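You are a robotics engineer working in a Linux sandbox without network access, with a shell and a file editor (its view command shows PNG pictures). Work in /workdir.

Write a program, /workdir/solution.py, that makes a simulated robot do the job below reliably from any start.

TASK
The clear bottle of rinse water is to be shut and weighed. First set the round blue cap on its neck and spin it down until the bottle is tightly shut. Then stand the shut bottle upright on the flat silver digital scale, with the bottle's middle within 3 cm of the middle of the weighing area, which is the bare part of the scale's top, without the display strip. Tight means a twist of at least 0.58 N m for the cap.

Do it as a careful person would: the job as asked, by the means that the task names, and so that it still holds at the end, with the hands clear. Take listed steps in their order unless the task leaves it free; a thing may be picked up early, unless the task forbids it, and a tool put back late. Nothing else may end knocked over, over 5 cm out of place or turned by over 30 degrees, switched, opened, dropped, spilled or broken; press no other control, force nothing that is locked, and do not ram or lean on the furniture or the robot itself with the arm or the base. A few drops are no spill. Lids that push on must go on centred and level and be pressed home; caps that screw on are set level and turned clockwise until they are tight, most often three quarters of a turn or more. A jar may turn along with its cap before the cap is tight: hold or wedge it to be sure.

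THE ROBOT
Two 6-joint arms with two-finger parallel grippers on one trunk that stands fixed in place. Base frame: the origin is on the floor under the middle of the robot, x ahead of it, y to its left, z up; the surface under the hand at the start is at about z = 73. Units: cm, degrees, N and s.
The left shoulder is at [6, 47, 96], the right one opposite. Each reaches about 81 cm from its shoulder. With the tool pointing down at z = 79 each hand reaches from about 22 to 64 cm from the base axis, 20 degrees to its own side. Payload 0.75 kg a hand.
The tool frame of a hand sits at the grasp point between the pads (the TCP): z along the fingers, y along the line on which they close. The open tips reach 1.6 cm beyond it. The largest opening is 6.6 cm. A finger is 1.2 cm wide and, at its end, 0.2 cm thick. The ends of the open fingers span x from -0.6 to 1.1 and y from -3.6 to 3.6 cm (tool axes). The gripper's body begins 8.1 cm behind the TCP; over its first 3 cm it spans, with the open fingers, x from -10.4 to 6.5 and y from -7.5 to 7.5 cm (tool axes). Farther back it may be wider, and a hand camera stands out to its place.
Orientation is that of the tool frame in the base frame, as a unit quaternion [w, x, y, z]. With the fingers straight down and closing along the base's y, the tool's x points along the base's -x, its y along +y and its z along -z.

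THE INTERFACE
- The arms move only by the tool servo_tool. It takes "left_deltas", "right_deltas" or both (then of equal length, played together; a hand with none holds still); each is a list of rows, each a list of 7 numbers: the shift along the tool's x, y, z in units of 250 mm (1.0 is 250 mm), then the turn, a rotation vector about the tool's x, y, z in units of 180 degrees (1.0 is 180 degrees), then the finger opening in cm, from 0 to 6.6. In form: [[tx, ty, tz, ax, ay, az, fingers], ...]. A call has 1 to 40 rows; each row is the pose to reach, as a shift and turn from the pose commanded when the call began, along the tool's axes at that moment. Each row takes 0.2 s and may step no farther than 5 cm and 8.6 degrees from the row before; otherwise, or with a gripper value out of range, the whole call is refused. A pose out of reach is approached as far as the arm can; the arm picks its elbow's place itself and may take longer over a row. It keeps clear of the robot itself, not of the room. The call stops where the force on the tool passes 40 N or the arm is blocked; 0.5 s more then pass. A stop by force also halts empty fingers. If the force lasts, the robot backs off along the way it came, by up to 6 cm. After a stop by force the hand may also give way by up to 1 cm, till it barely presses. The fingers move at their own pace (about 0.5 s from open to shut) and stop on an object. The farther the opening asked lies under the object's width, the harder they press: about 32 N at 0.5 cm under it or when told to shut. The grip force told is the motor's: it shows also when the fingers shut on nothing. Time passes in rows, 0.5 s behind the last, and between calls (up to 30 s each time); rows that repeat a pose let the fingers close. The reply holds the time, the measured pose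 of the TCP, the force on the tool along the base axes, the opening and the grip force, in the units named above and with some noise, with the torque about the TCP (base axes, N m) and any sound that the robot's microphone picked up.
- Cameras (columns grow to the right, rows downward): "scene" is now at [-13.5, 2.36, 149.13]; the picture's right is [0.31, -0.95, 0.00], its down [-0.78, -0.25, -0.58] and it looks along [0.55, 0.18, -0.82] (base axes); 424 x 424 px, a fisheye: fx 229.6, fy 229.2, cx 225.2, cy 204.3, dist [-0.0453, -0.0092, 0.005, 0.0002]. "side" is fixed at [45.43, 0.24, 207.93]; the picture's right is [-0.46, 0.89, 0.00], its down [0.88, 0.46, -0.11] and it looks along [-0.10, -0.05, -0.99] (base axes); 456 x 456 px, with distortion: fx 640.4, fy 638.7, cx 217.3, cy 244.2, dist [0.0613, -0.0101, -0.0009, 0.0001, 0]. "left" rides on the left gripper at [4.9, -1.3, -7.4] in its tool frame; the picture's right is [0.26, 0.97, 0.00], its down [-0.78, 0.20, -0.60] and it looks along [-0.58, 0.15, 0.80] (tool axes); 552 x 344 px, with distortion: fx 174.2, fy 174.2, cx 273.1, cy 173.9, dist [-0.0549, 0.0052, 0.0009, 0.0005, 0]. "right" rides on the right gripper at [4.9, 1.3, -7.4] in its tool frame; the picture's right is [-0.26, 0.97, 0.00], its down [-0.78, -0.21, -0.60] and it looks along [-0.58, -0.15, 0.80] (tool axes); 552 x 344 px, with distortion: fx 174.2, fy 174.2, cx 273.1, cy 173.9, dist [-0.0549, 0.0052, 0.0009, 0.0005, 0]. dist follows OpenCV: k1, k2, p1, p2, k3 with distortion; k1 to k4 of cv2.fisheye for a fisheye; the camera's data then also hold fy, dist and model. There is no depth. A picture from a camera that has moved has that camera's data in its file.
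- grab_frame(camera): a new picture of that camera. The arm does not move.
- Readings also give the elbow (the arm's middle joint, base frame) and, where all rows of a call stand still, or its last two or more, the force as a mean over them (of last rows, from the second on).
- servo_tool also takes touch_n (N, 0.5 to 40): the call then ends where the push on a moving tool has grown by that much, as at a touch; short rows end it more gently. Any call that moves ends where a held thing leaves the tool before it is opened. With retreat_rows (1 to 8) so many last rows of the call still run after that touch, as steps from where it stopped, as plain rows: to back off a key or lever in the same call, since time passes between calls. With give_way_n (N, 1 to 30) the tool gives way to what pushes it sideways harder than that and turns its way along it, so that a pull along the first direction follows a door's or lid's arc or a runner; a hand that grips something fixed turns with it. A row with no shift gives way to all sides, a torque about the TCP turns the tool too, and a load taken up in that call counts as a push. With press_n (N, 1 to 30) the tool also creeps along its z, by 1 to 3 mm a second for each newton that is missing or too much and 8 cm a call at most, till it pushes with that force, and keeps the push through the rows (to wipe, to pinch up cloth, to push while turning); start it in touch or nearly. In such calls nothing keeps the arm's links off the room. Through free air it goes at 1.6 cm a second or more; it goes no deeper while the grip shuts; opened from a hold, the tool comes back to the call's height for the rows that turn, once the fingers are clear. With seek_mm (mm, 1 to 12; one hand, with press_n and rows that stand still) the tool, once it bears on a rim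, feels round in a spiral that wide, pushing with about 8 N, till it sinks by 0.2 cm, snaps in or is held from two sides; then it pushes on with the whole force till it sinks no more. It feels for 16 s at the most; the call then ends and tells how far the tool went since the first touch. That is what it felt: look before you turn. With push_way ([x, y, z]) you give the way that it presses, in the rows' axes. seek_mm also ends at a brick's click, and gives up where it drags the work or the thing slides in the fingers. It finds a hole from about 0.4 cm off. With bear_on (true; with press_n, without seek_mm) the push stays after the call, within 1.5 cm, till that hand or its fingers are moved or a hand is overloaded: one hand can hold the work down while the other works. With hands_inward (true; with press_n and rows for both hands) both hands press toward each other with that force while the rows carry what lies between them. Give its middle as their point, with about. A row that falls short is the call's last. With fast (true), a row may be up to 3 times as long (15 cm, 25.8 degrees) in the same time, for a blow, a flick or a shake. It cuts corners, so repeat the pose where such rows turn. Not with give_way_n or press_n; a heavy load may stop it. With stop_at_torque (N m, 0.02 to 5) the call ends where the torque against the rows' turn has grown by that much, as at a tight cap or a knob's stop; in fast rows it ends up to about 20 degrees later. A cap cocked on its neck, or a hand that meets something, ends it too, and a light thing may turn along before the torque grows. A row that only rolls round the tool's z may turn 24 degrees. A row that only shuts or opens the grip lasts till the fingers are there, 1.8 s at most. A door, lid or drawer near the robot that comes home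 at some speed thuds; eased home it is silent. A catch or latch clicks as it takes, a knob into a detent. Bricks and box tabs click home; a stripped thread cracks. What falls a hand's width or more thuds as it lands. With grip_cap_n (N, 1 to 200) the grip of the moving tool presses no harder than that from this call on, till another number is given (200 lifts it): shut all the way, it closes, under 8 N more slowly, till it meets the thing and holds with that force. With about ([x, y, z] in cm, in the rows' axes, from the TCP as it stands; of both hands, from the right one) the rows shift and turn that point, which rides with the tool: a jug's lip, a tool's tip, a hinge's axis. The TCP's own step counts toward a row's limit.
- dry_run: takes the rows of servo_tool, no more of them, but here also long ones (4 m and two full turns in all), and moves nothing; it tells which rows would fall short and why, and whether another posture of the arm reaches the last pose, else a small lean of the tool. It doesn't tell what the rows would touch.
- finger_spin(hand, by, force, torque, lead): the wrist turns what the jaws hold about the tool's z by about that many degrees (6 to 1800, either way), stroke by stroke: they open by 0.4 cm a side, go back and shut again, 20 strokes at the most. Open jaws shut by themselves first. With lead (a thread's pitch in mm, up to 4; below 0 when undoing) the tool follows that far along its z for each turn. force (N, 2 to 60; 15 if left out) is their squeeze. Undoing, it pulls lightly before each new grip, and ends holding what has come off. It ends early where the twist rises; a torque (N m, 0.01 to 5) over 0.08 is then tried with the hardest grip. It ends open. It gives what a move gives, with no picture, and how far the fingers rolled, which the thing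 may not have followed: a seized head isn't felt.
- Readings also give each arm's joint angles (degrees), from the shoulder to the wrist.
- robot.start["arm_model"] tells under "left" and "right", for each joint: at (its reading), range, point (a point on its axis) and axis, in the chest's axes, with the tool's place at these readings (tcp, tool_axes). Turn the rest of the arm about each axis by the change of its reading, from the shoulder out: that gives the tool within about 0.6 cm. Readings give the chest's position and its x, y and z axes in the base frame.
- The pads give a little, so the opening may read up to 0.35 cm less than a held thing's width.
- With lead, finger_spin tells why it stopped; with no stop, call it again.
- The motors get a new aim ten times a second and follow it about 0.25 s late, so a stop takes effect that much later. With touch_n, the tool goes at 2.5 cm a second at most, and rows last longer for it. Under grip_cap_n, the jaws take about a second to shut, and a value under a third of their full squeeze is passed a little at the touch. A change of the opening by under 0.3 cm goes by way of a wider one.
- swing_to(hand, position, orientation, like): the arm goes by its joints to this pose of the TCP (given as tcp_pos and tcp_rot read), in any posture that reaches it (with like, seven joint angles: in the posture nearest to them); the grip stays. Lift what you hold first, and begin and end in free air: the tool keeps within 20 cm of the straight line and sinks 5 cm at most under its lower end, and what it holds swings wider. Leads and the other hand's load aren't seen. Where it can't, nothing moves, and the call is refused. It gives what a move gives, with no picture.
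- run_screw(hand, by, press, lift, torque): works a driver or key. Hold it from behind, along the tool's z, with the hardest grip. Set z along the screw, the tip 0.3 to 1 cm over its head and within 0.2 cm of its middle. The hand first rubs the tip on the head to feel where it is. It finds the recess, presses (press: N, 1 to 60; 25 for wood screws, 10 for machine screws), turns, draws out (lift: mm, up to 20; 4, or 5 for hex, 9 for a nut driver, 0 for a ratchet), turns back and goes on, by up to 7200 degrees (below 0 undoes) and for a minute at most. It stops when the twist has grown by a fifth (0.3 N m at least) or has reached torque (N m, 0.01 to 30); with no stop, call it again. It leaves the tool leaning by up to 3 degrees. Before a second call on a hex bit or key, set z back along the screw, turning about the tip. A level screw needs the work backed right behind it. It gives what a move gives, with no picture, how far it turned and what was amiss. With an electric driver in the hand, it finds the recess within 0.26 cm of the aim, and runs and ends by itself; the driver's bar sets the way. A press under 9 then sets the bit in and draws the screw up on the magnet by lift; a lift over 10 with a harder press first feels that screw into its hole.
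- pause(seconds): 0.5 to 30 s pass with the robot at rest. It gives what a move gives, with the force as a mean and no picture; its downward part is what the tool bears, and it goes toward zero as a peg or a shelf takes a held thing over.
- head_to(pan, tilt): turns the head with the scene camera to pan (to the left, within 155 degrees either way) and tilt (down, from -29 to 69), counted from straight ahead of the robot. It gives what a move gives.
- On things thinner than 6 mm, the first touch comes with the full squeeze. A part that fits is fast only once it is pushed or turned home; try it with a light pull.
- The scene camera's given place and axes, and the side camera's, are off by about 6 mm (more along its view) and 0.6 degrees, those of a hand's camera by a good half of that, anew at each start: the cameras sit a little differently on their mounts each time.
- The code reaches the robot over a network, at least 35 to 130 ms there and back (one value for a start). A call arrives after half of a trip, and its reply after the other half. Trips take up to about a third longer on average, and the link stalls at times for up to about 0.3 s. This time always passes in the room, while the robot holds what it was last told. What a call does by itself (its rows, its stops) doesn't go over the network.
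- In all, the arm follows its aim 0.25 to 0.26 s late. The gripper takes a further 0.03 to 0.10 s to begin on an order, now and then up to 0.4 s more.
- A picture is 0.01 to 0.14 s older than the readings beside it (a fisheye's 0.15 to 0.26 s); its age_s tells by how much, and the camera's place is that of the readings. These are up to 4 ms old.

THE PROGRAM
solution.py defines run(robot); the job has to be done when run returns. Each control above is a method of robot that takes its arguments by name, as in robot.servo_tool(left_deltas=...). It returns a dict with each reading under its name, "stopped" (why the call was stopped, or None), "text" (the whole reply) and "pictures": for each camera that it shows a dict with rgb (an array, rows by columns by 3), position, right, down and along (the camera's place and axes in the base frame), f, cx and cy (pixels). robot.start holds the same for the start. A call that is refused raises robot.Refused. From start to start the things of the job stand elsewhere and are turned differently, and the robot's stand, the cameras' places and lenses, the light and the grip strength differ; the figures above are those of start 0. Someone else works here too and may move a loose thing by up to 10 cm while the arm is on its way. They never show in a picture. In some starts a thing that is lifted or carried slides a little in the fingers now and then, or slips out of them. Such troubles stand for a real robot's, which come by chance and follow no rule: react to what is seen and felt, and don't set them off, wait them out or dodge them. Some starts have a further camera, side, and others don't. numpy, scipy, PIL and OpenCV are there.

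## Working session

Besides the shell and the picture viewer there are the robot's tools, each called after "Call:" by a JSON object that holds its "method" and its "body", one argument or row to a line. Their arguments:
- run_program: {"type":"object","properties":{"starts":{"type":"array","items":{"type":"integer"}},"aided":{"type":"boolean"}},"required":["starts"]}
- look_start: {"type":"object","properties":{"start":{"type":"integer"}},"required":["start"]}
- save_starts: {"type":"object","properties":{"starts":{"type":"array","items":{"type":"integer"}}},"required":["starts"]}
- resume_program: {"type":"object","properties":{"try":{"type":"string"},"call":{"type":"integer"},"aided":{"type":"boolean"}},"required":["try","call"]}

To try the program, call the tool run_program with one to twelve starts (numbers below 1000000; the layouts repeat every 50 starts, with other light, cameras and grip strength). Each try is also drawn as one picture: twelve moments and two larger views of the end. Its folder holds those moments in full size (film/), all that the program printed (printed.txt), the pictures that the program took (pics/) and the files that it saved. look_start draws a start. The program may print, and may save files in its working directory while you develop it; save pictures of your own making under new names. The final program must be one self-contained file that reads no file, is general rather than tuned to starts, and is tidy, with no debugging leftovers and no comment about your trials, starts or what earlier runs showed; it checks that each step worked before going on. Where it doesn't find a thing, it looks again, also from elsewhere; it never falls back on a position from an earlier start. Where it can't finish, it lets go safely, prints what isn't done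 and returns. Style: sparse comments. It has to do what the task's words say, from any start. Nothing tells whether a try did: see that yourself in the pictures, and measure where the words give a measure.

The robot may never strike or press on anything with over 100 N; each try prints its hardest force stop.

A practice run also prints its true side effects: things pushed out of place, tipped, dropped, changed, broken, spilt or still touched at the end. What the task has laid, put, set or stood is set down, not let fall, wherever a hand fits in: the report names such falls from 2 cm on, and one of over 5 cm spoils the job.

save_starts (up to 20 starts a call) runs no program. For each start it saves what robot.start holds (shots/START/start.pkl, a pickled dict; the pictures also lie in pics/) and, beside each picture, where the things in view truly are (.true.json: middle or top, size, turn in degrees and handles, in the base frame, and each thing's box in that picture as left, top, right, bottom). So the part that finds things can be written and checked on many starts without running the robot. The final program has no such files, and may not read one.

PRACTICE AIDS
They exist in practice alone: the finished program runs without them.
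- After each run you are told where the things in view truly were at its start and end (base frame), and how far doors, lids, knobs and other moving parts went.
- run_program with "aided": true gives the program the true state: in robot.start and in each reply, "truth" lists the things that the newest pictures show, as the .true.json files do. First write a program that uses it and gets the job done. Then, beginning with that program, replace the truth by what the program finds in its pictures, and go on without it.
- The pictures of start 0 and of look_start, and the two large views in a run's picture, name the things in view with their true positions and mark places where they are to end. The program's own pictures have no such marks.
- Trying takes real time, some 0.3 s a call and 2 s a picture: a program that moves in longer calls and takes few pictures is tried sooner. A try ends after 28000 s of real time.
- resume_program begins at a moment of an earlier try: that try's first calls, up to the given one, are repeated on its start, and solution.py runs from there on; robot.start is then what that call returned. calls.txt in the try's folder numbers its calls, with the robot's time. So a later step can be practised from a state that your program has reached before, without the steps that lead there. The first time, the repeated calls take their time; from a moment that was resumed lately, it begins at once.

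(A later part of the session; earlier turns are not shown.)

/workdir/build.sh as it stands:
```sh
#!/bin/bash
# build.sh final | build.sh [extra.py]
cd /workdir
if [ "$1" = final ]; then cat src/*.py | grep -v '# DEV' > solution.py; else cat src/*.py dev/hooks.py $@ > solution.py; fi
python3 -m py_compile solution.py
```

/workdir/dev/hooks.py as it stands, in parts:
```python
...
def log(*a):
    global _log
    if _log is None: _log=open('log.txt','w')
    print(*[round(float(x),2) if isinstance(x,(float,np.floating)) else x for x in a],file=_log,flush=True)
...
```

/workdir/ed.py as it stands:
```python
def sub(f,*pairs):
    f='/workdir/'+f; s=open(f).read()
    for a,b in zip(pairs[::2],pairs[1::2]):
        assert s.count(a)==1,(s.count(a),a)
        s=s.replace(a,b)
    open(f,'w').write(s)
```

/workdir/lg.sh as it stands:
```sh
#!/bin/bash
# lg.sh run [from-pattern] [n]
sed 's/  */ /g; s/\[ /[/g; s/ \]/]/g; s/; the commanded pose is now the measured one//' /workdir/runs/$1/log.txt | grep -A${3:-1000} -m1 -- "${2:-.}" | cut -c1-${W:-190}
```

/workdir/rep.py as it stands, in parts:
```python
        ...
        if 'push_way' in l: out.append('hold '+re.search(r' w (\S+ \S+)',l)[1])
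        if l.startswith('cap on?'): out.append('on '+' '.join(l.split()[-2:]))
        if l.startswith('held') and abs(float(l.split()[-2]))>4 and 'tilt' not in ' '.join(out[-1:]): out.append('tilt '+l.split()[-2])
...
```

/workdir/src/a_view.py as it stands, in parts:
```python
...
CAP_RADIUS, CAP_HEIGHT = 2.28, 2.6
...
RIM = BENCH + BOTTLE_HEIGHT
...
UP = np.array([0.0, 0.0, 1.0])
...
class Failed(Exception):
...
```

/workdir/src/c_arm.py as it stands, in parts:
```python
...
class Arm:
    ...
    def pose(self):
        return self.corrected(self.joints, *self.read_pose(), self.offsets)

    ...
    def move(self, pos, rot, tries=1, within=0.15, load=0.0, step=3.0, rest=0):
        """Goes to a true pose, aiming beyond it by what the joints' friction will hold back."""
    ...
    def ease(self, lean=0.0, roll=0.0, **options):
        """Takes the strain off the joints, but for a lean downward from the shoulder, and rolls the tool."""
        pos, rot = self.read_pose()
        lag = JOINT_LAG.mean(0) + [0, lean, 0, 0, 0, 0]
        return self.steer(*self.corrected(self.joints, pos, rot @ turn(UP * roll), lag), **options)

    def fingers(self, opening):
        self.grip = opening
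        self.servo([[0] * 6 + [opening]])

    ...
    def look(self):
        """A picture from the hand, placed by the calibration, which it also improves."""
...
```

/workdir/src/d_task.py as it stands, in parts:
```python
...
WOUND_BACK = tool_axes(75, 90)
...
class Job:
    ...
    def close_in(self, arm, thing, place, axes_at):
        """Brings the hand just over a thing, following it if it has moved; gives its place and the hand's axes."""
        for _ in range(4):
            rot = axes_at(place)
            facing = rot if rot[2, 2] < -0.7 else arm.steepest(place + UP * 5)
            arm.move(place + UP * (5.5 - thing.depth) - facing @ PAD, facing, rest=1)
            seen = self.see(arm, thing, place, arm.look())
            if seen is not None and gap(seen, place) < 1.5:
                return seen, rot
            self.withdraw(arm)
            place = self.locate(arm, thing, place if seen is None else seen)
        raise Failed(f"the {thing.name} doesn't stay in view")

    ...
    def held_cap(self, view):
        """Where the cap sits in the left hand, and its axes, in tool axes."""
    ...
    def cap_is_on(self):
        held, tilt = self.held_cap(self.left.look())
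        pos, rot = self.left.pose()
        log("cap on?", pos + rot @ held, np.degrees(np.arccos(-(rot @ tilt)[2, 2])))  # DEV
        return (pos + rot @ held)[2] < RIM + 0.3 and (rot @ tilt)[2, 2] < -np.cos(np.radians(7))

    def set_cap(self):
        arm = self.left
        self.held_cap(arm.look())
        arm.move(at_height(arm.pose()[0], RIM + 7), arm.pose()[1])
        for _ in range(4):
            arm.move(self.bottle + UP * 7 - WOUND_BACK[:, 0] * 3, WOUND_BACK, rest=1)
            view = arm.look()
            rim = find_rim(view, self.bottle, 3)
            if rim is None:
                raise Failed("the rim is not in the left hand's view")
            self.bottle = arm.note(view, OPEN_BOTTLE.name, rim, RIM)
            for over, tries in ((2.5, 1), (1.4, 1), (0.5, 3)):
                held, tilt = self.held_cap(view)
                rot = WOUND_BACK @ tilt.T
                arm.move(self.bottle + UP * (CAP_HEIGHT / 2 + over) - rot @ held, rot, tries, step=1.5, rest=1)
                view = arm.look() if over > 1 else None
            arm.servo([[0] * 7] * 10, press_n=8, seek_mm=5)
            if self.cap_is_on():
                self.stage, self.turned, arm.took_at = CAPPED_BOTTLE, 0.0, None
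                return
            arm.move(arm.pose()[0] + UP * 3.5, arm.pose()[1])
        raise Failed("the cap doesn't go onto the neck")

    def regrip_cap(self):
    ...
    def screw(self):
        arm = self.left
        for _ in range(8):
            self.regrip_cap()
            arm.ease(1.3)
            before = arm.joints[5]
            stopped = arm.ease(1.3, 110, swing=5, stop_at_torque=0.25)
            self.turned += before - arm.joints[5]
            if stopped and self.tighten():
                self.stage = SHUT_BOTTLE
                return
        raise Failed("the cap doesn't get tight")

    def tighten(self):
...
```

Call:
{"method": "run_program", "body": {
  "starts": [32,27,5,7,10],
  "aided": true
}}

```text
start 32: the program ran to its end; ended at 354 s after 188 calls; force stops 0; side effects: none; picture: runs/019_start32/film.png
truly, at the start (base frame, cm): lab bottle middle [55.4, -12.1, 79.8], turned 59.0 degrees; digital scale pan top [49.3, -28.2, 74.8], turned -90.0 degrees; cap middle [44.0, 13.0, 74.3], turned -90.0 degrees; digital scale tare button middle [38.9, -33.7, 74.9], slid to -0.0 (shut 0.0, open 0.2); digital scale middle [47.5, -28.2, 73.9], turned -90.0 degrees; glass tube middle [65.0, -18.0, 78.8], turned -90.0 degrees; glass tube middle [65.0, -10.8, 78.8], turned -90.0 degrees; blue tube stand middle [65.0, -18.2, 75.5], turned -90.0 degrees; hex key middle [64.0, 2.8, 73.2], turned -70.0 degrees; glass tube middle [80.5, -20.7, 95.5], turned -90.0 degrees; glass tube middle [80.5, -17.8, 95.5], turned -90.0 degrees; glass tube middle [80.5, -23.5, 95.5], turned -90.0 degrees
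truly, at the end (base frame, cm): lab bottle middle [40.9, 8.5, 79.8], turned 81.0 degrees; digital scale pan top [49.3, -28.2, 74.8], turned -90.0 degrees; digital scale tare button middle [38.9, -33.7, 74.9], slid to -0.0 (shut 0.0, open 0.2); cap middle [42.5, 29.6, 74.3], turned -28.0 degrees; digital scale middle [47.5, -28.2, 73.9], turned -90.0 degrees; reject pot middle [66.5, -42.2, 77.3], turned -90.0 degrees; reset button middle [65.0, -55.0, 79.8], slid to -0.0 (shut 0.0, open 0.4); glass tube middle [65.0, -18.0, 78.8], turned -90.0 degrees; pipette comb middle [65.0, 54.0, 81.5], turned -90.0 degrees; blue tube stand middle [65.0, -18.2, 75.5], turned -90.0 degrees; lint-free wipe middle [67.5, 28.7, 73.1], its own corners [[60.2, 36.6, 73.1], [59.8, 21.8, 73.2], [74.5, 21.1, 73.1], [74.9, 35.8, 73.1]], 100% lying open; glass tube middle [65.0, -10.8, 78.8], turned -90.0 degrees; glass tube middle [80.5, -32.0, 95.5], turned -90.0 degrees; glass tube middle [80.5, -29.2, 95.5], turned -90.0 degrees; glass tube middle [80.5, -26.4, 95.5], turned -90.0 degrees; glass tube middle [80.5, -23.5, 95.5], turned -90.0 degrees
truly, parts that move: digital scale tare button slides from 0 (shut) to 2 (open) mm: -0 at the start, -0 to -0 on the way, -0 at the end; swap button slides from 0 (shut) to 4 (open) mm: -0 at the start, -0 to -0 on the way, -0 at the end; middle left machine door turns from 0 (shut) to 100 (open) degrees: 0 at the start, 0 to 0 on the way, 0 at the end; far left machine door turns from 0 (shut) to 100 (open) degrees: 0 at the start, 0 to 0 on the way, 0 at the end; reset button slides from 0 (shut) to 4 (open) mm: -0 at the start, -0 to -0 on the way, -0 at the end

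start 27: the program ran to its end; ended at 64 s after 44 calls; force stops 0; side effects: none; picture: runs/019_start27/film.png
truly, at the start (base frame, cm): lab bottle middle [51.9, -12.3, 79.8], turned -133.0 degrees; digital scale pan top [49.3, -32.3, 74.8], turned -90.0 degrees; cap middle [44.0, 8.0, 74.3], turned -90.0 degrees; digital scale tare button middle [38.9, -37.8, 74.9], slid to -0.0 (shut 0.0, open 0.2); digital scale middle [47.5, -32.3, 73.9], turned -90.0 degrees; hex key middle [64.0, -1.3, 73.2], turned -70.0 degrees; glass tube middle [65.0, -14.9, 78.8], turned -90.0 degrees
truly, at the end (base frame, cm): lab bottle middle [52.0, -12.1, 79.8], turned -129.0 degrees; digital scale pan top [49.3, -32.3, 74.8], turned -90.0 degrees; digital scale tare button middle [38.9, -37.8, 74.9], slid to -0.0 (shut 0.0, open 0.2); cap middle [44.4, 30.5, 74.3], turned -68.0 degrees; digital scale middle [47.5, -32.3, 73.9], turned -90.0 degrees; pipette comb middle [65.0, 49.0, 81.5], turned -90.0 degrees; glass tube middle [65.0, -22.1, 78.8], turned -90.0 degrees; reject pot middle [66.5, -46.3, 77.3], turned -90.0 degrees; blue tube stand middle [65.0, -22.3, 75.5], turned -90.0 degrees; glass tube middle [65.0, -14.9, 78.8], turned -90.0 degrees; lint-free wipe middle [67.5, 23.7, 73.1], its own corners [[60.2, 31.6, 73.1], [59.8, 16.8, 73.2], [74.5, 16.1, 73.1], [74.9, 30.8, 73.1]], 100% lying open; glass tube middle [80.5, -37.0, 95.5], turned -90.0 degrees; glass tube middle [80.5, -34.2, 95.5], turned -90.0 degrees; glass tube middle [80.5, -31.4, 95.5], turned -90.0 degrees; glass tube middle [80.5, -28.5, 95.5], turned -90.0 degrees; glass tube middle [80.5, -25.7, 95.5], turned -90.0 degrees
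truly, parts that move: digital scale tare button slides from 0 (shut) to 2 (open) mm: -0 at the start, -0 to -0 on the way, -0 at the end; middle left machine door turns from 0 (shut) to 100 (open) degrees: 0 at the start, 0 to 0 on the way, 0 at the end; far left machine door turns from 0 (shut) to 100 (open) degrees: 0 at the start, 0 to 0 on the way, 0 at the end

start 5: the program ran to its end; ended at 198 s after 96 calls; force stops 3, the hardest at 40 N; side effects: water bottle was dropped, not set down; lab bottle was let fall 5 cm into its place; picture: runs/019_start5/film.png
truly, at the start (base frame, cm): lab bottle middle [38.9, -6.1, 79.8], turned -13.0 degrees; digital scale pan top [49.3, -28.9, 74.8], turned -90.0 degrees; cap middle [44.0, 13.0, 74.3], turned -90.0 degrees; digital scale tare button middle [38.9, -34.4, 74.9], slid to -0.0 (shut 0.0, open 0.2); digital scale middle [47.5, -28.9, 73.9], turned -90.0 degrees; hex key middle [64.0, 2.1, 73.2], turned -70.0 degrees; glass tube middle [65.0, -18.7, 78.8], turned -90.0 degrees; glass tube middle [65.0, -11.5, 78.8], turned -90.0 degrees; blue tube stand middle [65.0, -18.9, 75.5], turned -90.0 degrees
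truly, at the end (base frame, cm): lab bottle middle [39.4, 13.0, 79.8], turned -5.0 degrees; digital scale pan top [49.3, -28.9, 74.8], turned -90.0 degrees; digital scale tare button middle [38.9, -34.4, 74.9], slid to -0.0 (shut 0.0, open 0.2); cap middle [44.7, 29.6, 74.3], turned -28.0 degrees; digital scale middle [47.5, -28.9, 73.9], turned -90.0 degrees; reject pot middle [66.5, -42.9, 77.3], turned -90.0 degrees; pipette comb middle [65.0, 54.0, 81.5], turned -90.0 degrees; reset button middle [65.0, -55.0, 79.8], slid to -0.0 (shut 0.0, open 0.4); glass tube middle [65.0, -18.7, 78.8], turned -90.0 degrees; lint-free wipe middle [67.5, 28.7, 73.1], its own corners [[60.2, 36.6, 73.1], [59.8, 21.8, 73.2], [74.5, 21.1, 73.1], [74.9, 35.8, 73.1]], 100% lying open; blue tube stand middle [65.0, -18.9, 75.5], turned -90.0 degrees; glass tube middle [65.0, -11.5, 78.8], turned -90.0 degrees; glass tube middle [80.5, -32.0, 95.5], turned -90.0 degrees; glass tube middle [80.5, -29.2, 95.5], turned -90.0 degrees; glass tube middle [80.5, -26.4, 95.5], turned -90.0 degrees; glass tube middle [80.5, -23.5, 95.5], turned -90.0 degrees
truly, parts that move: digital scale tare button slides from 0 (shut) to 2 (open) mm: -0 at the start, -0 to -0 on the way, -0 at the end; swap button slides from 0 (shut) to 4 (open) mm: -0 at the start, -0 to -0 on the way, -0 at the end; middle left machine door turns from 0 (shut) to 100 (open) degrees: 0 at the start, 0 to 0 on the way, 0 at the end; far left machine door turns from 0 (shut) to 100 (open) degrees: 0 at the start, 0 to 0 on the way, 0 at the end; reset button slides from 0 (shut) to 4 (open) mm: -0 at the start, -0 to -0 on the way, -0 at the end

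start 7: the program ran to its end; ended at 295 s after 140 calls; force stops 7, the hardest at 40 N; side effects: none; picture: runs/019_start7/film.png
truly, at the start (base frame, cm): lab bottle middle [38.2, -5.7, 79.8], turned 76.0 degrees; digital scale pan top [35.2, -21.0, 74.8], turned -90.0 degrees; cap middle [34.0, 13.0, 74.3], turned -90.0 degrees; hex key middle [49.9, 10.0, 73.2], turned -70.0 degrees; glass tube middle [50.9, -3.6, 78.8], turned -90.0 degrees; reject pot middle [52.4, -35.0, 77.3], turned -90.0 degrees; digital scale middle [33.4, -21.0, 73.9], turned -90.0 degrees; glass tube middle [50.9, -10.8, 78.8], turned -90.0 degrees; glass tube middle [70.5, -29.2, 95.5], turned -90.0 degrees; glass tube middle [70.5, -26.4, 95.5], turned -90.0 degrees; glass tube middle [70.5, -32.0, 95.5], turned -90.0 degrees; glass tube middle [70.5, -23.5, 95.5], turned -90.0 degrees; digital scale tare button middle [24.8, -26.5, 74.9], slid to -0.0 (shut 0.0, open 0.2); glass tube middle [70.5, -20.7, 95.5], turned -90.0 degrees; glass tube middle [70.3, 10.2, 101.0], turned -90.0 degrees; glass tube middle [70.3, 7.4, 101.0], turned -90.0 degrees
truly, at the end (base frame, cm): lab bottle middle [38.9, 26.0, 79.8], turned 113.0 degrees; digital scale pan top [35.2, -21.0, 74.8], turned -90.0 degrees; cap middle [38.9, 26.0, 86.3], turned -29.0 degrees; reject pot middle [52.4, -35.0, 77.3], turned -90.0 degrees; digital scale tare button middle [24.8, -26.5, 74.9], slid to -0.0 (shut 0.0, open 0.2); digital scale middle [33.4, -21.0, 73.9], turned -90.0 degrees; pipette comb middle [55.0, 54.0, 81.5], turned -90.0 degrees; reset button middle [55.0, -55.0, 79.8], slid to -0.0 (shut 0.0, open 0.4); lint-free wipe middle [57.5, 28.7, 73.1], its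 own corners [[50.2, 36.6, 73.1], [49.8, 21.8, 73.2], [64.5, 21.1, 73.1], [64.9, 35.8, 73.1]], 100% lying open; glass tube middle [70.5, -32.0, 95.5], turned -90.0 degrees; glass tube middle [70.5, -29.2, 95.5], turned -90.0 degrees; glass tube middle [50.9, -10.8, 78.8], turned -90.0 degrees; glass tube middle [70.5, -26.4, 95.5], turned -90.0 degrees; feed button middle [55.0, -61.0, 79.8], slid to -0.0 (shut 0.0, open 0.4); glass tube middle [70.5, -23.5, 95.5], turned -90.0 degrees; glass tube middle [73.5, -32.0, 95.5], turned -90.0 degrees
truly, parts that move: digital scale tare button slides from 0 (shut) to 2 (open) mm: -0 at the start, -0 to -0 on the way, -0 at the end; feed button slides from 0 (shut) to 4 (open) mm: -0 at the start, -0 to -0 on the way, -0 at the end; main switch turns from 0 (shut) to 90 (open) degrees: 90 at the start, 90 to 90 on the way, 90 at the end; far left machine door turns from 0 (shut) to 100 (open) degrees: 0 at the start, 0 to 0 on the way, 0 at the end; middle left machine door turns from 0 (shut) to 100 (open) degrees: 0 at the start, 0 to 0 on the way, 0 at the end; reset button slides from 0 (shut) to 4 (open) mm: -0 at the start, -0 to -0 on the way, -0 at the end

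start 10: the program ran to its end; ended at 293 s after 154 calls; force stops 7, the hardest at 40 N; side effects: none; picture: runs/019_start10/film.png
truly, at the start (base frame, cm): lab bottle middle [39.9, 3.9, 79.8], turned -50.0 degrees; digital scale pan top [49.3, -19.5, 74.8], turned -90.0 degrees; cap middle [44.0, 18.0, 74.3], turned -90.0 degrees; hex key middle [64.0, 11.5, 73.2], turned -70.0 degrees; glass tube middle [65.0, -2.1, 78.8], turned -90.0 degrees; digital scale tare button middle [38.9, -25.0, 74.9], slid to -0.0 (shut 0.0, open 0.2); digital scale middle [47.5, -19.5, 73.9], turned -90.0 degrees; glass tube middle [65.0, -9.3, 78.8], turned -90.0 degrees; lint-free wipe middle [67.5, 33.7, 73.1], its own corners [[60.2, 41.6, 73.1], [59.8, 26.8, 73.2], [74.5, 26.1, 73.1], [74.9, 40.8, 73.1]], 100% lying open; glass tube middle [80.3, 15.2, 101.0], turned -90.0 degrees; glass tube middle [80.3, 12.4, 101.0], turned -90.0 degrees; glass tube middle [80.3, 9.5, 101.0], turned -90.0 degrees; glass tube middle [80.3, 6.7, 101.0], turned -90.0 degrees; blue tube stand middle [65.0, -9.5, 75.5], turned -90.0 degrees; glass tube middle [80.3, 3.8, 101.0], turned -90.0 degrees; glass tube middle [80.3, 1.0, 101.0], turned -90.0 degrees
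truly, at the end (base frame, cm): lab bottle middle [48.4, 28.3, 79.8], turned -37.0 degrees; digital scale pan top [49.3, -19.5, 74.8], turned -90.0 degrees; cap middle [48.4, 28.3, 86.3], turned -29.0 degrees; digital scale tare button middle [38.9, -25.0, 74.9], slid to -0.0 (shut 0.0, open 0.2); digital scale middle [47.5, -19.5, 73.9], turned -90.0 degrees; reject pot middle [66.5, -33.5, 77.3], turned -90.0 degrees; lint-free wipe middle [67.5, 33.7, 73.1], its own corners [[60.2, 41.6, 73.1], [59.8, 26.8, 73.2], [74.5, 26.1, 73.1], [74.9, 40.8, 73.1]], 100% lying open; pipette comb middle [65.0, 59.0, 81.5], turned -90.0 degrees; main switch middle [73.2, -50.5, 80.4], turned to 90.0 degrees (shut 0.0, open 90.0); glass tube middle [65.0, -9.3, 78.8], turned -90.0 degrees; hex key middle [64.0, 11.5, 73.2], turned -70.0 degrees; glass tube middle [80.5, -27.0, 95.5], turned -90.0 degrees; blue tube stand middle [65.0, -9.5, 75.5], turned -90.0 degrees; glass tube middle [80.5, -24.2, 95.5], turned -90.0 degrees
truly, parts that move: digital scale tare button slides from 0 (shut) to 2 (open) mm: -0 at the start, -0 to -0 on the way, -0 at the end; feed button slides from 0 (shut) to 4 (open) mm: -0 at the start, -0 to -0 on the way, -0 at the end; main switch turns from 0 (shut) to 90 (open) degrees: 90 at the start, 90 to 90 on the way, 90 at the end; middle left machine door turns from 0 (shut) to 100 (open) degrees: 0 at the start, 0 to 0 on the way, 0 at the end; far left machine door turns from 0 (shut) to 100 (open) degrees: 0 at the start, 0 to 0 on the way, 0 at the end
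```

```bash
cd /workdir; for r in runs/019*; do echo $r; grep -h "^EXP\|TROUBLE" $r/log.txt | sed -E 's/ +/ /g' | cut -c1-170; done; W=220 ./lg.sh 019_start27 . 400 | sed -n '/#27/,/#38/p'
```

```text
runs/019_start10
EXP A err [0.14 0.01 0.07] true [0.2 0. 0.3] t 0 -- dt 17.3 z 87.8 t 3 moved [0.1 0.1] [' [-1.04, -0.37, -0.13]']
EXP B err [-0. 0.02 -0.08] true [-0.1 0.1 0. ] t 1 ON dt 3.1 z 86.3 t 0 moved [0. 0.] [' [0.05, -0.11, -1.56]']
EXP C err [-0.01 -0.01 -0.08] true [0.1 0. 0. ] t 1 ON dt 18.3 z 86.3 t 0 moved [-0.1 0.1] [' [-0.24, 0.21, -0.03]']
EXP D err [-0.03 0.01 -0.03] true [0. 0.2 0. ] t 0 -- dt 3.1 z 87.9 t 0 moved [0.1 0. ] []
EXP A err [ 0.08 0.03 -0.14] true [0.1 0.2 0. ] t 1 -- dt 17.5 z 87.9 t 2 moved [0. 0.1] [' [-0.57, 0.23, -0.02]']
EXP B err [-0.12 0.1 0.03] true [-0.1 0.2 0. ] t 1 ON dt 7.2 z 86.3 t 0 moved [0. 0.] [' [0.01, -0.13, -1.58]']
EXP C err [-0.05 -0.06 -0.01] true [0. 0.1 0. ] t 1 ON dt 2.9 z 86.3 t 0 moved [0.1 0. ] [' [0.07, -0.12, -1.58]']
EXP D err [ 0. 0.19 -0.01] true [0. 0.3 0. ] t 1 -- dt 3.1 z 87.9 t 1 moved [0. 0.] []
EXP A err [-0.05 -0.06 -0.12] true [0.1 0. 0. ] t 1 ON dt 13.1 z 86.3 t 0 moved [ 0.2 -0.2] [' [-0.15, -0.02, -1.6]']
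TROUBLE the left arm stopped in row 9 (left hand): the force on the tool passed its limit at 40 N (the readings are from after the stop); the commanded pose is now the me
runs/019_start27
TROUBLE the right arm stopped in row 5 (right hand): the held thing left the tool; the commanded pose is now the measured one
runs/019_start32
EXP A err [ 0.07 0.05 -0.19] true [0.1 0.1 0.2] t 1 ON dt 9.0 z 86.4 t 1 moved [-0.2 0.3] [' [-0.59, 0.42, -1.57]']
EXP B err [-0.01 -0.07 -0.2 ] true [0. 0. 0.] t 2 ON dt 18.4 z 86.3 t 0 moved [-0.2 0.3] [' [-0.33, 0.26, -0.01]']
EXP C err [-0.11 -0.07 -0.08] true [-0.1 -0.1 0.1] t 1 ON dt 18.2 z 86.4 t 1 moved [-0.2 0.1] [' [-0.22, 0.16, -0.01]']
EXP D err [-0.13 -0.02 -0.09] true [-0.1 0.1 0.1] t 1 -- dt 3.0 z 87.9 t 1 moved [0.1 0. ] []
EXP A err [-0.08 0.01 -0.05] true [0. 0.1 0.3] t 1 ON dt 9.1 z 86.4 t 1 moved [0. 0.] [' [-0.28, 0.18, -1.53]']
EXP B err [-0.02 -0.03 -0.08] true [0.1 0. 0.1] t 1 ON dt 8.5 z 86.3 t 0 moved [-0.1 0. ] [' [-0.25, 0.09, -1.52]']
EXP C err [-0.04 -0.01 -0.2 ] true [0.2 0. 0. ] t 2 ON dt 9.7 z 86.3 t 0 moved [0. 0.] [' [-0.16, -0.02, -1.54]']
EXP D err [ 0.01 0.04 -0.14] true [0.2 0.1 0. ] t 2 -- dt 3.0 z 87.9 t 1 moved [0. 0.] []
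EXP A err [ 0.04 -0.06 -0.04] true [0.3 0.1 0.2] t 2 ON dt 11.2 z 86.3 t 0 moved [ 0.2 -0.1] [' [-0.3, 0.08, -1.55]']
EXP B err [ 0.05 0.05 -0.06] true [0.4 0.2 0.1] t 3 ON dt 11.7 z 86.3 t 0 moved [-0.2 0.1] [' [-0.64, 0.06, -1.53]']
EXP C err [ 0.01 -0.19 -0.01] true [ 0.3 -0.1 0.1] t 2 ON dt 7.3 z 86.3 t 0 moved [0. 0.1] [' [-0.33, 0.15, -1.5]']
EXP D err [-0.04 -0.06 -0.08] true [0.3 0. 0. ] t 3 -- dt 3.1 z 87.8 t 2 moved [ 0. -0.1] []
runs/019_start5
EXP A err [ 0.06 -0.07 -0.12] true [0.1 0. 0.2] t 1 -- dt 18.1 z 87.9 t 2 moved [0.1 0.1] [' [0.34, 0.78, -0.01]']
EXP B err [ 0. -0.03 -0.04] true [0. 0. 0.2] t 1 ON dt 18.3 z 86.3 t 0 moved [-0.3 0.2] [' [-0.25, 0.2, -0.03]']
EXP C err [ 0.04 -0. 0.1 ] true [0. 0.2 0.3] t 1 ON dt 18.5 z 86.4 t 1 moved [-0.2 0.2] [' [-0.36, 0.22, -0.01]']
runs/019_start7
EXP A err [ 0.04 -0.06 -0.05] true [0.1 0. 0.3] t 1 -- dt 18.0 z 88.0 t 3 moved [-0.4 0.4] [' [-0.79, 0.11, 0.01]']
EXP B err [-0.02 -0.03 -0.05] true [0. 0.1 0.1] t 1 ON dt 18.2 z 86.4 t 1 moved [-0.2 0.2] [' [-0.3, 0.17, 0.01]']
EXP C err [-0.03 -0.01 -0.13] true [-0.1 0.1 0. ] t 1 ON dt 18.3 z 86.4 t 1 moved [0.1 0. ] [' [0.01, -0.01, 0.0]']
EXP D err [-0.04 0.13 -0.2 ] true [0. 0.3 0. ] t 0 -- dt 3.0 z 87.9 t 0 moved [0.1 0. ] []
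EXP A err [ 0.06 0.05 -0.09] true [0.1 0.2 0.3] t 0 -- dt 17.5 z 87.6 t 4 moved [0. 0.] [' [-0.2, -0.01, -0.14]']
EXP B err [-0.02 0.02 -0.12] true [0. 0.2 0.1] t 1 ON dt 6.8 z 86.3 t 0 moved [0. 0.] [' [-0.04, -0.11, -1.55]']
EXP C err [-0.02 0.01 -0.15] true [0. 0.2 0.1] t 1 ON dt 18.4 z 86.4 t 0 moved [0.1 0. ] [' [0.02, -0.02, -0.03]']
EXP D err [-0.08 -0.03 -0.12] true [0. 0.1 0.2] t 2 ON dt 3.0 z 86.4 t 1 moved [-0.1 0.1] []
TROUBLE the left arm stopped in row 8 (left hand): the force on the tool passed its limit at 40 N (the readings are from after the stop); the commanded pose is now the me
 #27 t38.7 r [51.19 -11.75 92.05] j6 2.8 F [3.1, 2.0, 7.4] Mz 0.0 w 6.6 0.2 | 4.47 -0.04 3.3 
move right [51.34 -11.74 91.97] err [-0.15 -0.01 0.08] [0.02 0.28 -0.19] slack 7.86
#28 pic right T[44.3, 30.6, 76.4] y-68.0 t1 T[51.9, -12.3, 79.8] y-133.0 t0
see open bottle [51.26 -11.82 86.55] (np.float32(0.96352017), np.float64(0.9583333333333334))
note right open bottle raw [51.26 -11.82 86.55] now [51.25 -11.82 86.59] [51.24 -11.83 86.6] T[51.9, -12.3, 79.8] y-133.0 t0 [-0.23 0.18 -0.3 2.07 1.32 -2.6] [-0.1 -0.43 0.39 -0.05 0.16 0.07]
 #29 t41.6 r [51.15 -12.14 91.1] j6 2.2 F [3.5, 3.1, 6.3] Mz 0.06 w 6.6 0.1 | 4.47 -0.05 2.9 
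 #30 t42.4 r [50.9 -12.21 89.] j6 2.6 F [0.7, 1.8, 5.6] Mz -0.06 w 6.6 0.0 | 4.47 -0.03 2.9 
move right [50.87 -12.11 89.29] err [0.02 -0.1 -0.29] [-0.25 -0.05 0.26] slack 22.5
 #31 t44.0 r [50.87 -12.17 86.16] j6 2.4 F [-9.0, -9.0, 6.9] Mz 0.1 w 6.6 0.0 | 4.47 -0.03 4.2 
move right [50.87 -12.11 86.29] err [-0.01 -0.06 -0.12] [-0.1 0.28 -0.18] slack 22.39
 #32 t45.5 r [50.9 -12.15 86.17] j6 2.4 F [-7.3, -7.3, 6.4] Mz 0.07 w 3.65 32.9 | 4.47 -0.01 2.7 
 #33 t46.6 r [50.79 -12.22 86.21] j6 2.1 F [3.8, 5.0, -16.1] Mz -0.09 w 3.65 32.5 | 4.47 -0.05 2.9 
excess [0. -1.17 0.22 0. 0. 0.]
 #34 t47.5 r [50.89 -12.09 87.21] j6 2.7 F [11.1, 10.7, -15.5] Mz -0.06 w 3.65 33.2 | 4.47 -0.03 2.5 
move right [50.9 -12.15 87.37] err [-0. 0.06 -0.16] [-0.14 0.41 0.14] slack 22.44
 #35 t49.0 r [50.5 -10.15 88.92] j6 3.1 F [5.5, 6.7, 0.6] Mz -0.07 w 0.0 25.8 | 4.47 -0.03 0.7 stopped in row 5 (right hand): the held thing left the tool
TROUBLE the right arm stopped in row 5 (right hand): the held thing left the tool
 #36 t50.2 r [50.47 -10.18 92.89] j6 3.1 F [8.1, 7.8, -9.4] Mz -0.03 w 0.0 26.2 | 4.47 -0.01 -0.7 
move right [50.5 -10.15 91.92] err [-0.03 -0.03 0.97] [0.69 -0.93 -0.02] slack 21.67
 #37 t51.3 r [50.56 -10.33 92.9] j6 2.7 F [7.9, 4.4, -8.6] Mz 0.08 w 6.6 0.0 | 4.47 0.01 -0.2 
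 #38 t53.5 l [44.64 30.32 75.03] j6 55.4 F [-7.1, 2.1, 7.2] Mz 0.0 w 4.47 32.9 | 6.6 0.02 -8.5 
```

```bash
cd /workdir; python3 - <<'E'
from ed import sub
sub('src/d_task.py','''        held, tilt = self.held_cap(self.left.look())
        pos, rot = self.left.pose()
        log("cap on?", pos + rot @ held, np.degrees(np.arccos(-(rot @ tilt)[2, 2])))  # DEV
        return (pos + rot @ held)[2] < RIM + 0.3 and (rot @ tilt)[2, 2] < -np.cos(np.radians(7))
''','''        held = self.held_cap(self.left.look())[0]
        pos, rot = self.left.pose()
        log("cap on?", (pos + rot @ held)[2])  # DEV
        return (pos + rot @ held)[2] < RIM + 0.55
''','''        for _ in range(4):
            arm.move(self.bottle + UP * 7''','''        for _ in range(8):
            arm.move(self.bottle + UP * 7''','''            for over, tries in ((2.5, 1), (1.4, 1), (0.5, 3)):
                held, tilt = self.held_cap(view)
                rot = WOUND_BACK @ tilt.T
                arm.move(self.bottle + UP * (CAP_HEIGHT / 2 + over) - rot @ held, rot, tries, step=1.5, rest=1)
                view = arm.look() if over > 1 else None
''','''            # Only downward from here: a joint that reverses would throw the press sideways.
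            for over in (3, 1.7, 0.4):
                held, tilt = self.held_cap(view if over > 2 else arm.look())
                rot = WOUND_BACK @ tilt.T
                arm.move(self.bottle + UP * (CAP_HEIGHT / 2 + over) - rot @ held, rot, step=min(over, 1.5), rest=1)
''','''            if stopped and self.tighten():''','''            if stopped and self.turned < 180:
                # A cap that binds this early sits askew.
                arm.ease(1.3, -25, swing=5)
            elif stopped and self.tighten():''','''        for _ in range(8):
            self.regrip_cap()''','''        for _ in range(10):
            self.regrip_cap()''')
sub('rep.py',"' '.join(l.split()[-2:])","l.split()[-1]")
E
cat > dev/e9.py <<'E'
_once=set()
def _first(k):
    if k in _once: return False
    _once.add(k); return True
_sc=Job.set_cap; _rg=Job.regrip_cap
def _set_cap(self):
    if _first('a'): raise Failed('forced before set')
    _sc(self)
def _regrip(self):
    if self.turned>100 and _first('b'):
        self.left.ease(); self.left.fingers(6); raise Failed('forced open mid screw')
    _rg(self)
Job.set_cap=_set_cap; Job.regrip_cap=_regrip
E
./build.sh dev/e9.py
```

```text
(no output)
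```

Call:
{"method": "run_program", "body": {
  "starts": [30,5,7,8],
  "aided": true
}}

```text
start 30: the program ran to its end; ended at 389 s after 235 calls; force stops 0; side effects: none; picture: runs/020_start30/film.png
truly, at the start (base frame, cm): lab bottle middle [37.6, -6.0, 79.8], turned -158.0 degrees; digital scale pan top [39.3, -36.3, 74.8], turned -90.0 degrees; glass tube middle [55.0, -26.1, 78.8], turned -90.0 degrees; glass tube middle [55.0, -18.9, 78.8], turned -90.0 degrees; glass tube middle [70.5, -25.7, 95.5], turned -90.0 degrees; glass tube middle [70.5, -22.8, 95.5], turned -90.0 degrees; glass tube middle [70.5, -28.5, 95.5], turned -90.0 degrees; glass tube middle [70.5, -20.0, 95.5], turned -90.0 degrees; glass tube middle [70.5, -31.3, 95.5], turned -90.0 degrees; cap middle [34.0, 8.0, 74.3], turned -90.0 degrees; glass tube middle [70.5, -34.2, 95.5], turned -90.0 degrees; digital scale middle [37.5, -36.3, 73.9], turned -90.0 degrees; blue tube stand middle [55.0, -26.3, 75.5], turned -90.0 degrees; glass tube middle [70.3, -11.8, 101.0], turned -90.0 degrees; glass tube middle [70.5, -37.0, 95.5], turned -90.0 degrees; glass tube middle [73.6, -25.7, 95.5], turned -90.0 degrees
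truly, at the end (base frame, cm): lab bottle middle [39.2, -36.6, 81.6], turned 167.0 degrees; digital scale pan top [39.3, -36.3, 74.8], turned -90.0 degrees; cap middle [39.2, -36.6, 87.7], turned -120.0 degrees; digital scale middle [37.5, -36.3, 73.9], turned -90.0 degrees; digital scale tare button middle [28.9, -41.8, 74.9], slid to -0.0 (shut 0.0, open 0.2); glass tube middle [55.0, -26.1, 78.8], turned -90.0 degrees; pipette comb middle [55.0, 49.0, 81.5], turned -90.0 degrees; blue tube stand middle [55.0, -26.3, 75.5], turned -90.0 degrees; glass tube middle [55.0, -18.9, 78.8], turned -90.0 degrees; reject pot middle [56.5, -50.3, 77.3], turned -90.0 degrees; glass tube middle [70.5, -37.0, 95.5], turned -90.0 degrees; glass tube middle [70.5, -34.2, 95.5], turned -90.0 degrees; glass tube middle [70.5, -31.3, 95.5], turned -90.0 degrees; reset button middle [55.0, -60.0, 79.8], slid to -0.0 (shut 0.0, open 0.4); glass tube middle [70.5, -28.5, 95.5], turned -90.0 degrees; lint-free wipe middle [57.5, 23.7, 73.1], its own corners [[50.2, 31.6, 73.1], [49.8, 16.9, 73.2], [64.5, 16.1, 73.1], [64.9, 30.8, 73.1]], 100% lying open
truly, parts that move: digital scale tare button slides from 0 (shut) to 2 (open) mm: -0 at the start, -0 to -0 on the way, -0 at the end; far left machine door turns from 0 (shut) to 100 (open) degrees: 0 at the start, 0 to 0 on the way, 0 at the end; main switch turns from 0 (shut) to 90 (open) degrees: 90 at the start, 90 to 90 on the way, 90 at the end; reset button slides from 0 (shut) to 4 (open) mm: -0 at the start, -0 to -0 on the way, -0 at the end
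forced before set
forced open mid screw

start 5: the program ran to its end; ended at 383 s after 240 calls; force stops 0; side effects: none; picture: runs/020_start5/film.png
truly, at the start (base frame, cm): lab bottle middle [38.9, -6.1, 79.8], turned -13.0 degrees; digital scale pan top [49.3, -28.9, 74.8], turned -90.0 degrees; cap middle [44.0, 13.0, 74.3], turned -90.0 degrees; digital scale tare button middle [38.9, -34.4, 74.9], slid to -0.0 (shut 0.0, open 0.2); digital scale middle [47.5, -28.9, 73.9], turned -90.0 degrees; hex key middle [64.0, 2.1, 73.2], turned -70.0 degrees; glass tube middle [65.0, -18.7, 78.8], turned -90.0 degrees; glass tube middle [65.0, -11.5, 78.8], turned -90.0 degrees; blue tube stand middle [65.0, -18.9, 75.5], turned -90.0 degrees
truly, at the end (base frame, cm): lab bottle middle [49.1, -29.1, 81.6], turned -37.0 degrees; digital scale pan top [49.3, -28.9, 74.8], turned -90.0 degrees; cap middle [49.1, -29.1, 87.7], turned -117.0 degrees; digital scale tare button middle [38.9, -34.4, 74.9], slid to -0.0 (shut 0.0, open 0.2); digital scale middle [47.5, -28.9, 73.9], turned -90.0 degrees; reject pot middle [66.5, -42.9, 77.3], turned -90.0 degrees; pipette comb middle [65.0, 54.0, 81.5], turned -90.0 degrees; glass tube middle [65.0, -18.7, 78.8], turned -90.0 degrees; reset button middle [65.0, -55.0, 79.8], slid to -0.0 (shut 0.0, open 0.4); blue tube stand middle [65.0, -18.9, 75.5], turned -90.0 degrees; lint-free wipe middle [67.5, 28.7, 73.1], its own corners [[60.2, 36.6, 73.1], [59.8, 21.8, 73.2], [74.5, 21.1, 73.1], [74.9, 35.8, 73.1]], 100% lying open; glass tube middle [65.0, -11.5, 78.8], turned -90.0 degrees; glass tube middle [80.5, -32.0, 95.5], turned -90.0 degrees; glass tube middle [80.5, -29.2, 95.5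], turned -90.0 degrees; glass tube middle [80.5, -26.4, 95.5], turned -90.0 degrees; glass tube middle [80.5, -23.5, 95.5], turned -90.0 degrees
truly, parts that move: digital scale tare button slides from 0 (shut) to 2 (open) mm: -0 at the start, -0 to -0 on the way, -0 at the end; swap button slides from 0 (shut) to 4 (open) mm: -0 at the start, -0 to -0 on the way, -0 at the end; middle left machine door turns from 0 (shut) to 100 (open) degrees: 0 at the start, 0 to 0 on the way, 0 at the end; far left machine door turns from 0 (shut) to 100 (open) degrees: 0 at the start, 0 to 0 on the way, 0 at the end; main switch turns from 0 (shut) to 90 (open) degrees: 90 at the start, 90 to 90 on the way, 90 at the end; plate carrier turns from 0 (shut) to 180 (open) degrees: 0 at the start, 0 to 0 on the way, 0 at the end; reset button slides from 0 (shut) to 4 (open) mm: -0 at the start, -0 to -0 on the way, -0 at the end; feed button slides from 0 (shut) to 4 (open) mm: -0 at the start, -0 to -0 on the way, -0 at the end
forced before set
forced open mid screw

start 7: the program ran to its end; ended at 363 s after 229 calls; force stops 0; side effects: none; picture: runs/020_start7/film.png
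truly, at the start (base frame, cm): lab bottle middle [38.2, -5.7, 79.8], turned 76.0 degrees; digital scale pan top [35.2, -21.0, 74.8], turned -90.0 degrees; cap middle [34.0, 13.0, 74.3], turned -90.0 degrees; hex key middle [49.9, 10.0, 73.2], turned -70.0 degrees; glass tube middle [50.9, -3.6, 78.8], turned -90.0 degrees; reject pot middle [52.4, -35.0, 77.3], turned -90.0 degrees; digital scale middle [33.4, -21.0, 73.9], turned -90.0 degrees; glass tube middle [50.9, -10.8, 78.8], turned -90.0 degrees; glass tube middle [70.5, -29.2, 95.5], turned -90.0 degrees; glass tube middle [70.5, -26.4, 95.5], turned -90.0 degrees; glass tube middle [70.5, -32.0, 95.5], turned -90.0 degrees; glass tube middle [70.5, -23.5, 95.5], turned -90.0 degrees; digital scale tare button middle [24.8, -26.5, 74.9], slid to -0.0 (shut 0.0, open 0.2); glass tube middle [70.5, -20.7, 95.5], turned -90.0 degrees; glass tube middle [70.3, 10.2, 101.0], turned -90.0 degrees; glass tube middle [70.3, 7.4, 101.0], turned -90.0 degrees
truly, at the end (base frame, cm): lab bottle middle [34.7, -21.0, 81.6], turned 68.0 degrees; digital scale pan top [35.2, -21.0, 74.8], turned -90.0 degrees; cap middle [34.7, -21.0, 87.7], turned -87.0 degrees; reject pot middle [52.4, -35.0, 77.3], turned -90.0 degrees; digital scale tare button middle [24.8, -26.5, 74.9], slid to -0.0 (shut 0.0, open 0.2); digital scale middle [33.4, -21.0, 73.9], turned -90.0 degrees; pipette comb middle [55.0, 54.0, 81.5], turned -90.0 degrees; reset button middle [55.0, -55.0, 79.8], slid to -0.0 (shut 0.0, open 0.4); lint-free wipe middle [57.5, 28.7, 73.1], its own corners [[50.2, 36.6, 73.1], [49.8, 21.8, 73.2], [64.5, 21.1, 73.1], [64.9, 35.8, 73.1]], 100% lying open; glass tube middle [70.5, -32.0, 95.5], turned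 -90.0 degrees; glass tube middle [50.9, -10.8, 78.8], turned -90.0 degrees; glass tube middle [70.5, -29.2, 95.5], turned -90.0 degrees; glass tube middle [70.5, -26.4, 95.5], turned -90.0 degrees; feed button middle [55.0, -61.0, 79.8], slid to -0.0 (shut 0.0, open 0.4); glass tube middle [70.5, -23.5, 95.5], turned -90.0 degrees; blue tube stand middle [50.9, -11.0, 75.5], turned -90.0 degrees
truly, parts that move: digital scale tare button slides from 0 (shut) to 2 (open) mm: -0 at the start, -0 to -0 on the way, -0 at the end; feed button slides from 0 (shut) to 4 (open) mm: -0 at the start, -0 to -0 on the way, -0 at the end; main switch turns from 0 (shut) to 90 (open) degrees: 90 at the start, 90 to 90 on the way, 90 at the end; far left machine door turns from 0 (shut) to 100 (open) degrees: 0 at the start, 0 to 0 on the way, 0 at the end; reset button slides from 0 (shut) to 4 (open) mm: -0 at the start, -0 to -0 on the way, -0 at the end
forced before set
forced open mid screw

start 8: the program ran to its end; ended at 445 s after 284 calls; force stops 1, the hardest at 40 N; side effects: none; picture: runs/020_start8/film.png
truly, at the start (base frame, cm): lab bottle middle [54.2, 3.4, 79.8], turned 169.0 degrees; digital scale pan top [51.4, -26.0, 74.8], turned -90.0 degrees; cap middle [39.0, 8.0, 74.3], turned -90.0 degrees; digital scale tare button middle [41.0, -31.5, 74.9], slid to -0.0 (shut 0.0, open 0.2); digital scale middle [49.6, -26.0, 73.9], turned -90.0 degrees; lint-free wipe middle [62.5, 23.7, 73.1], its own corners [[55.2, 31.6, 73.1], [54.8, 16.9, 73.2], [69.5, 16.1, 73.1], [69.9, 30.8, 73.1]], 100% lying open; glass tube middle [75.3, 5.2, 101.0], turned -90.0 degrees; glass tube middle [67.1, -15.8, 78.8], turned -90.0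 degrees; glass tube middle [67.1, -8.6, 78.8], turned -90.0 degrees; glass tube middle [75.3, 2.4, 101.0], turned -90.0 degrees; hex key middle [66.1, 5.0, 73.2], turned -70.0 degrees; glass tube middle [75.3, -0.5, 101.0], turned -90.0 degrees; glass tube middle [75.3, -11.8, 101.0], turned -90.0 degrees; glass tube middle [75.3, -9.0, 101.0], turned -90.0 degrees; glass tube middle [75.3, -6.1, 101.0], turned -90.0 degrees; blue tube stand middle [67.1, -16.0, 75.5], turned -90.0 degrees
truly, at the end (base frame, cm): lab bottle middle [51.1, -25.8, 81.6], turned 152.0 degrees; digital scale pan top [51.4, -26.0, 74.8], turned -90.0 degrees; cap middle [51.1, -25.8, 87.7], turned -110.0 degrees; digital scale tare button middle [41.0, -31.5, 74.9], slid to -0.0 (shut 0.0, open 0.2); digital scale middle [49.6, -26.0, 73.9], turned -90.0 degrees; pipette comb middle [60.0, 49.0, 81.5], turned -90.0 degrees; reject pot middle [68.5, -40.0, 77.3], turned -90.0 degrees; lint-free wipe middle [62.5, 23.7, 73.1], its own corners [[55.2, 31.6, 73.1], [54.8, 16.9, 73.2], [69.5, 16.1, 73.1], [69.9, 30.8, 73.1]], 100% lying open; glass tube middle [75.5, -37.0, 95.5], turned -90.0 degrees; glass tube middle [75.5, -34.2, 95.5], turned -90.0 degrees; glass tube middle [75.5, -31.3, 95.5], turned -90.0 degrees; glass tube middle [75.5, -28.5, 95.5], turned -90.0 degrees; glass tube middle [75.5, -25.7, 95.5], turned -90.0 degrees; glass tube middle [67.1, -15.8, 78.8], turned -90.0 degrees; glass tube middle [75.5, -22.8, 95.5], turned -90.0 degrees; glass tube middle [78.6, -34.2, 95.5], turned -90.0 degrees
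truly, parts that move: digital scale tare button slides from 0 (shut) to 2 (open) mm: -0 at the start, -0 to -0 on the way, -0 at the end; middle left machine door turns from 0 (shut) to 100 (open) degrees: 0 at the start, 0 to 0 on the way, 0 at the end; far left machine door turns from 0 (shut) to 100 (open) degrees: 0 at the start, 0 to 0 on the way, 0 at the end; main switch turns from 0 (shut) to 90 (open) degrees: 90 at the start, 90 to 90 on the way, 90 at the end; reset button slides from 0 (shut) to 4 (open) mm: -0 at the start, -0 to -0 on the way, -0 at the end
the right arm stopped in row 27 (right hand): the held thing left the tool; the commanded pose is now the measured one
forced before set
forced open mid screw
```

```bash
cd /workdir; python3 rep.py 020
```

```text
== 020_start5 hold 6.55 29.4; 
   !!  #46 t69.3 r {'press_n': 10, 'push_way': [ forced before set ['T[44.7, 30.4, 77.4] y-73.0 t0 T[39.9, 8.5, 79.8] y-5.0 t0']
   ; hold 6.55 29.5; on 86.45; 
   !!  #118 t195.7 l [40.54 8.42 86.98] j6 10.3  forced open mid screw ['T[40.4, 8.6, 86.2] y-115.0 t0 T[40.4, 8.6, 79.8] y-4.0 t0']
   ; hold 6.57 29.1; 428.2 [0. 0.56 0.64 0.79 0.88 0.86 0.53 0.78 1.04 1.06] rw 6.55 off centre [0.5 0.29 12.9] [0.12 -0.42 12.9]
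== 020_start7 hold 6.58 28.5; 
   !!  #44 t65.0 r {'press_n': 10, 'push_way': [ forced before set ['T[35.8, 29.8, 77.2] y-71.0 t1 T[34.9, 4.8, 79.8] y85.0 t0']
   ; hold 6.53 27.6; on 86.51; 
   !!  #114 t187.5 l [35.56 4.99 86.94] j6 15.7  forced open mid screw ['T[35.3, 4.9, 86.2] y-116.0 t0 T[35.3, 4.9, 79.8] y86.0 t0']
   ; hold 6.58 28.0; 417.6 [0. 0.55 0.79 0.89 0.99] rw 6.47 off centre [-0.97 0.13 12.9] [-0.13 0.04 12.9]
== 020_start8 FSTOP#37; SLIP#38; 
   !!  #38 t58.4 r [36.73 4.88 88.69] j6 -4.0 F  the right arm stopped in row 27 (right hand): the held thing left the tool; the commanded pose is now  ['T[40.0, 30.6, 76.4] y-63.0 t2 T[40.5, 5.1, 79.8] y179.0 t0']
   ; hold 6.57 31.6; 
   !!  #93 t137.0 r {'press_n': 10, 'push_way':  forced before set ['T[40.7, 29.6, 76.9] y-64.0 t1 T[36.4, 5.5, 79.8] y-174.0 t0']
   ; hold 6.56 33.6; on 86.42; 
   !!  #163 t260.2 l [37.35 5.41 86.81] j6 18.1  forced open mid screw ['T[36.9, 5.3, 86.2] y-109.0 t0 T[36.9, 5.3, 79.8] y-175.0 t0']
   ; hold 6.57 31.8; 426.2 [0. 0.6 0.69 0.81 0.9 1.01] rw 6.58 off centre [-0.53 -0.46 12.9] [-0.02 -0.12 12.9]
== 020_start30 hold 6.55 31.0; 
   !!  #44 t68.4 r {'press_n': 10, 'push_way': [ forced before set ['T[35.7, 29.9, 77.0] y-66.0 t2 T[34.7, 4.2, 79.8] y-150.0 t0']
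   ; hold 6.55 30.8; on 86.47; 
   !!  #115 t197.2 l [34.64 4.15 87.08] j6 25.5  forced open mid screw ['T[35.1, 4.3, 86.2] y-109.0 t0 T[35.1, 4.3, 79.8] y-150.0 t0']
   ; hold 6.55 31.0; 433.2 [0. 0.6 0.76 0.91 0.99] rw 6.55 off centre [-0.28 -0.1 12.9] [0.25 -0.55 12.9]
```

```bash
cd /workdir; ./build.sh; cp -r src src_020
```

```text
(no output)
```

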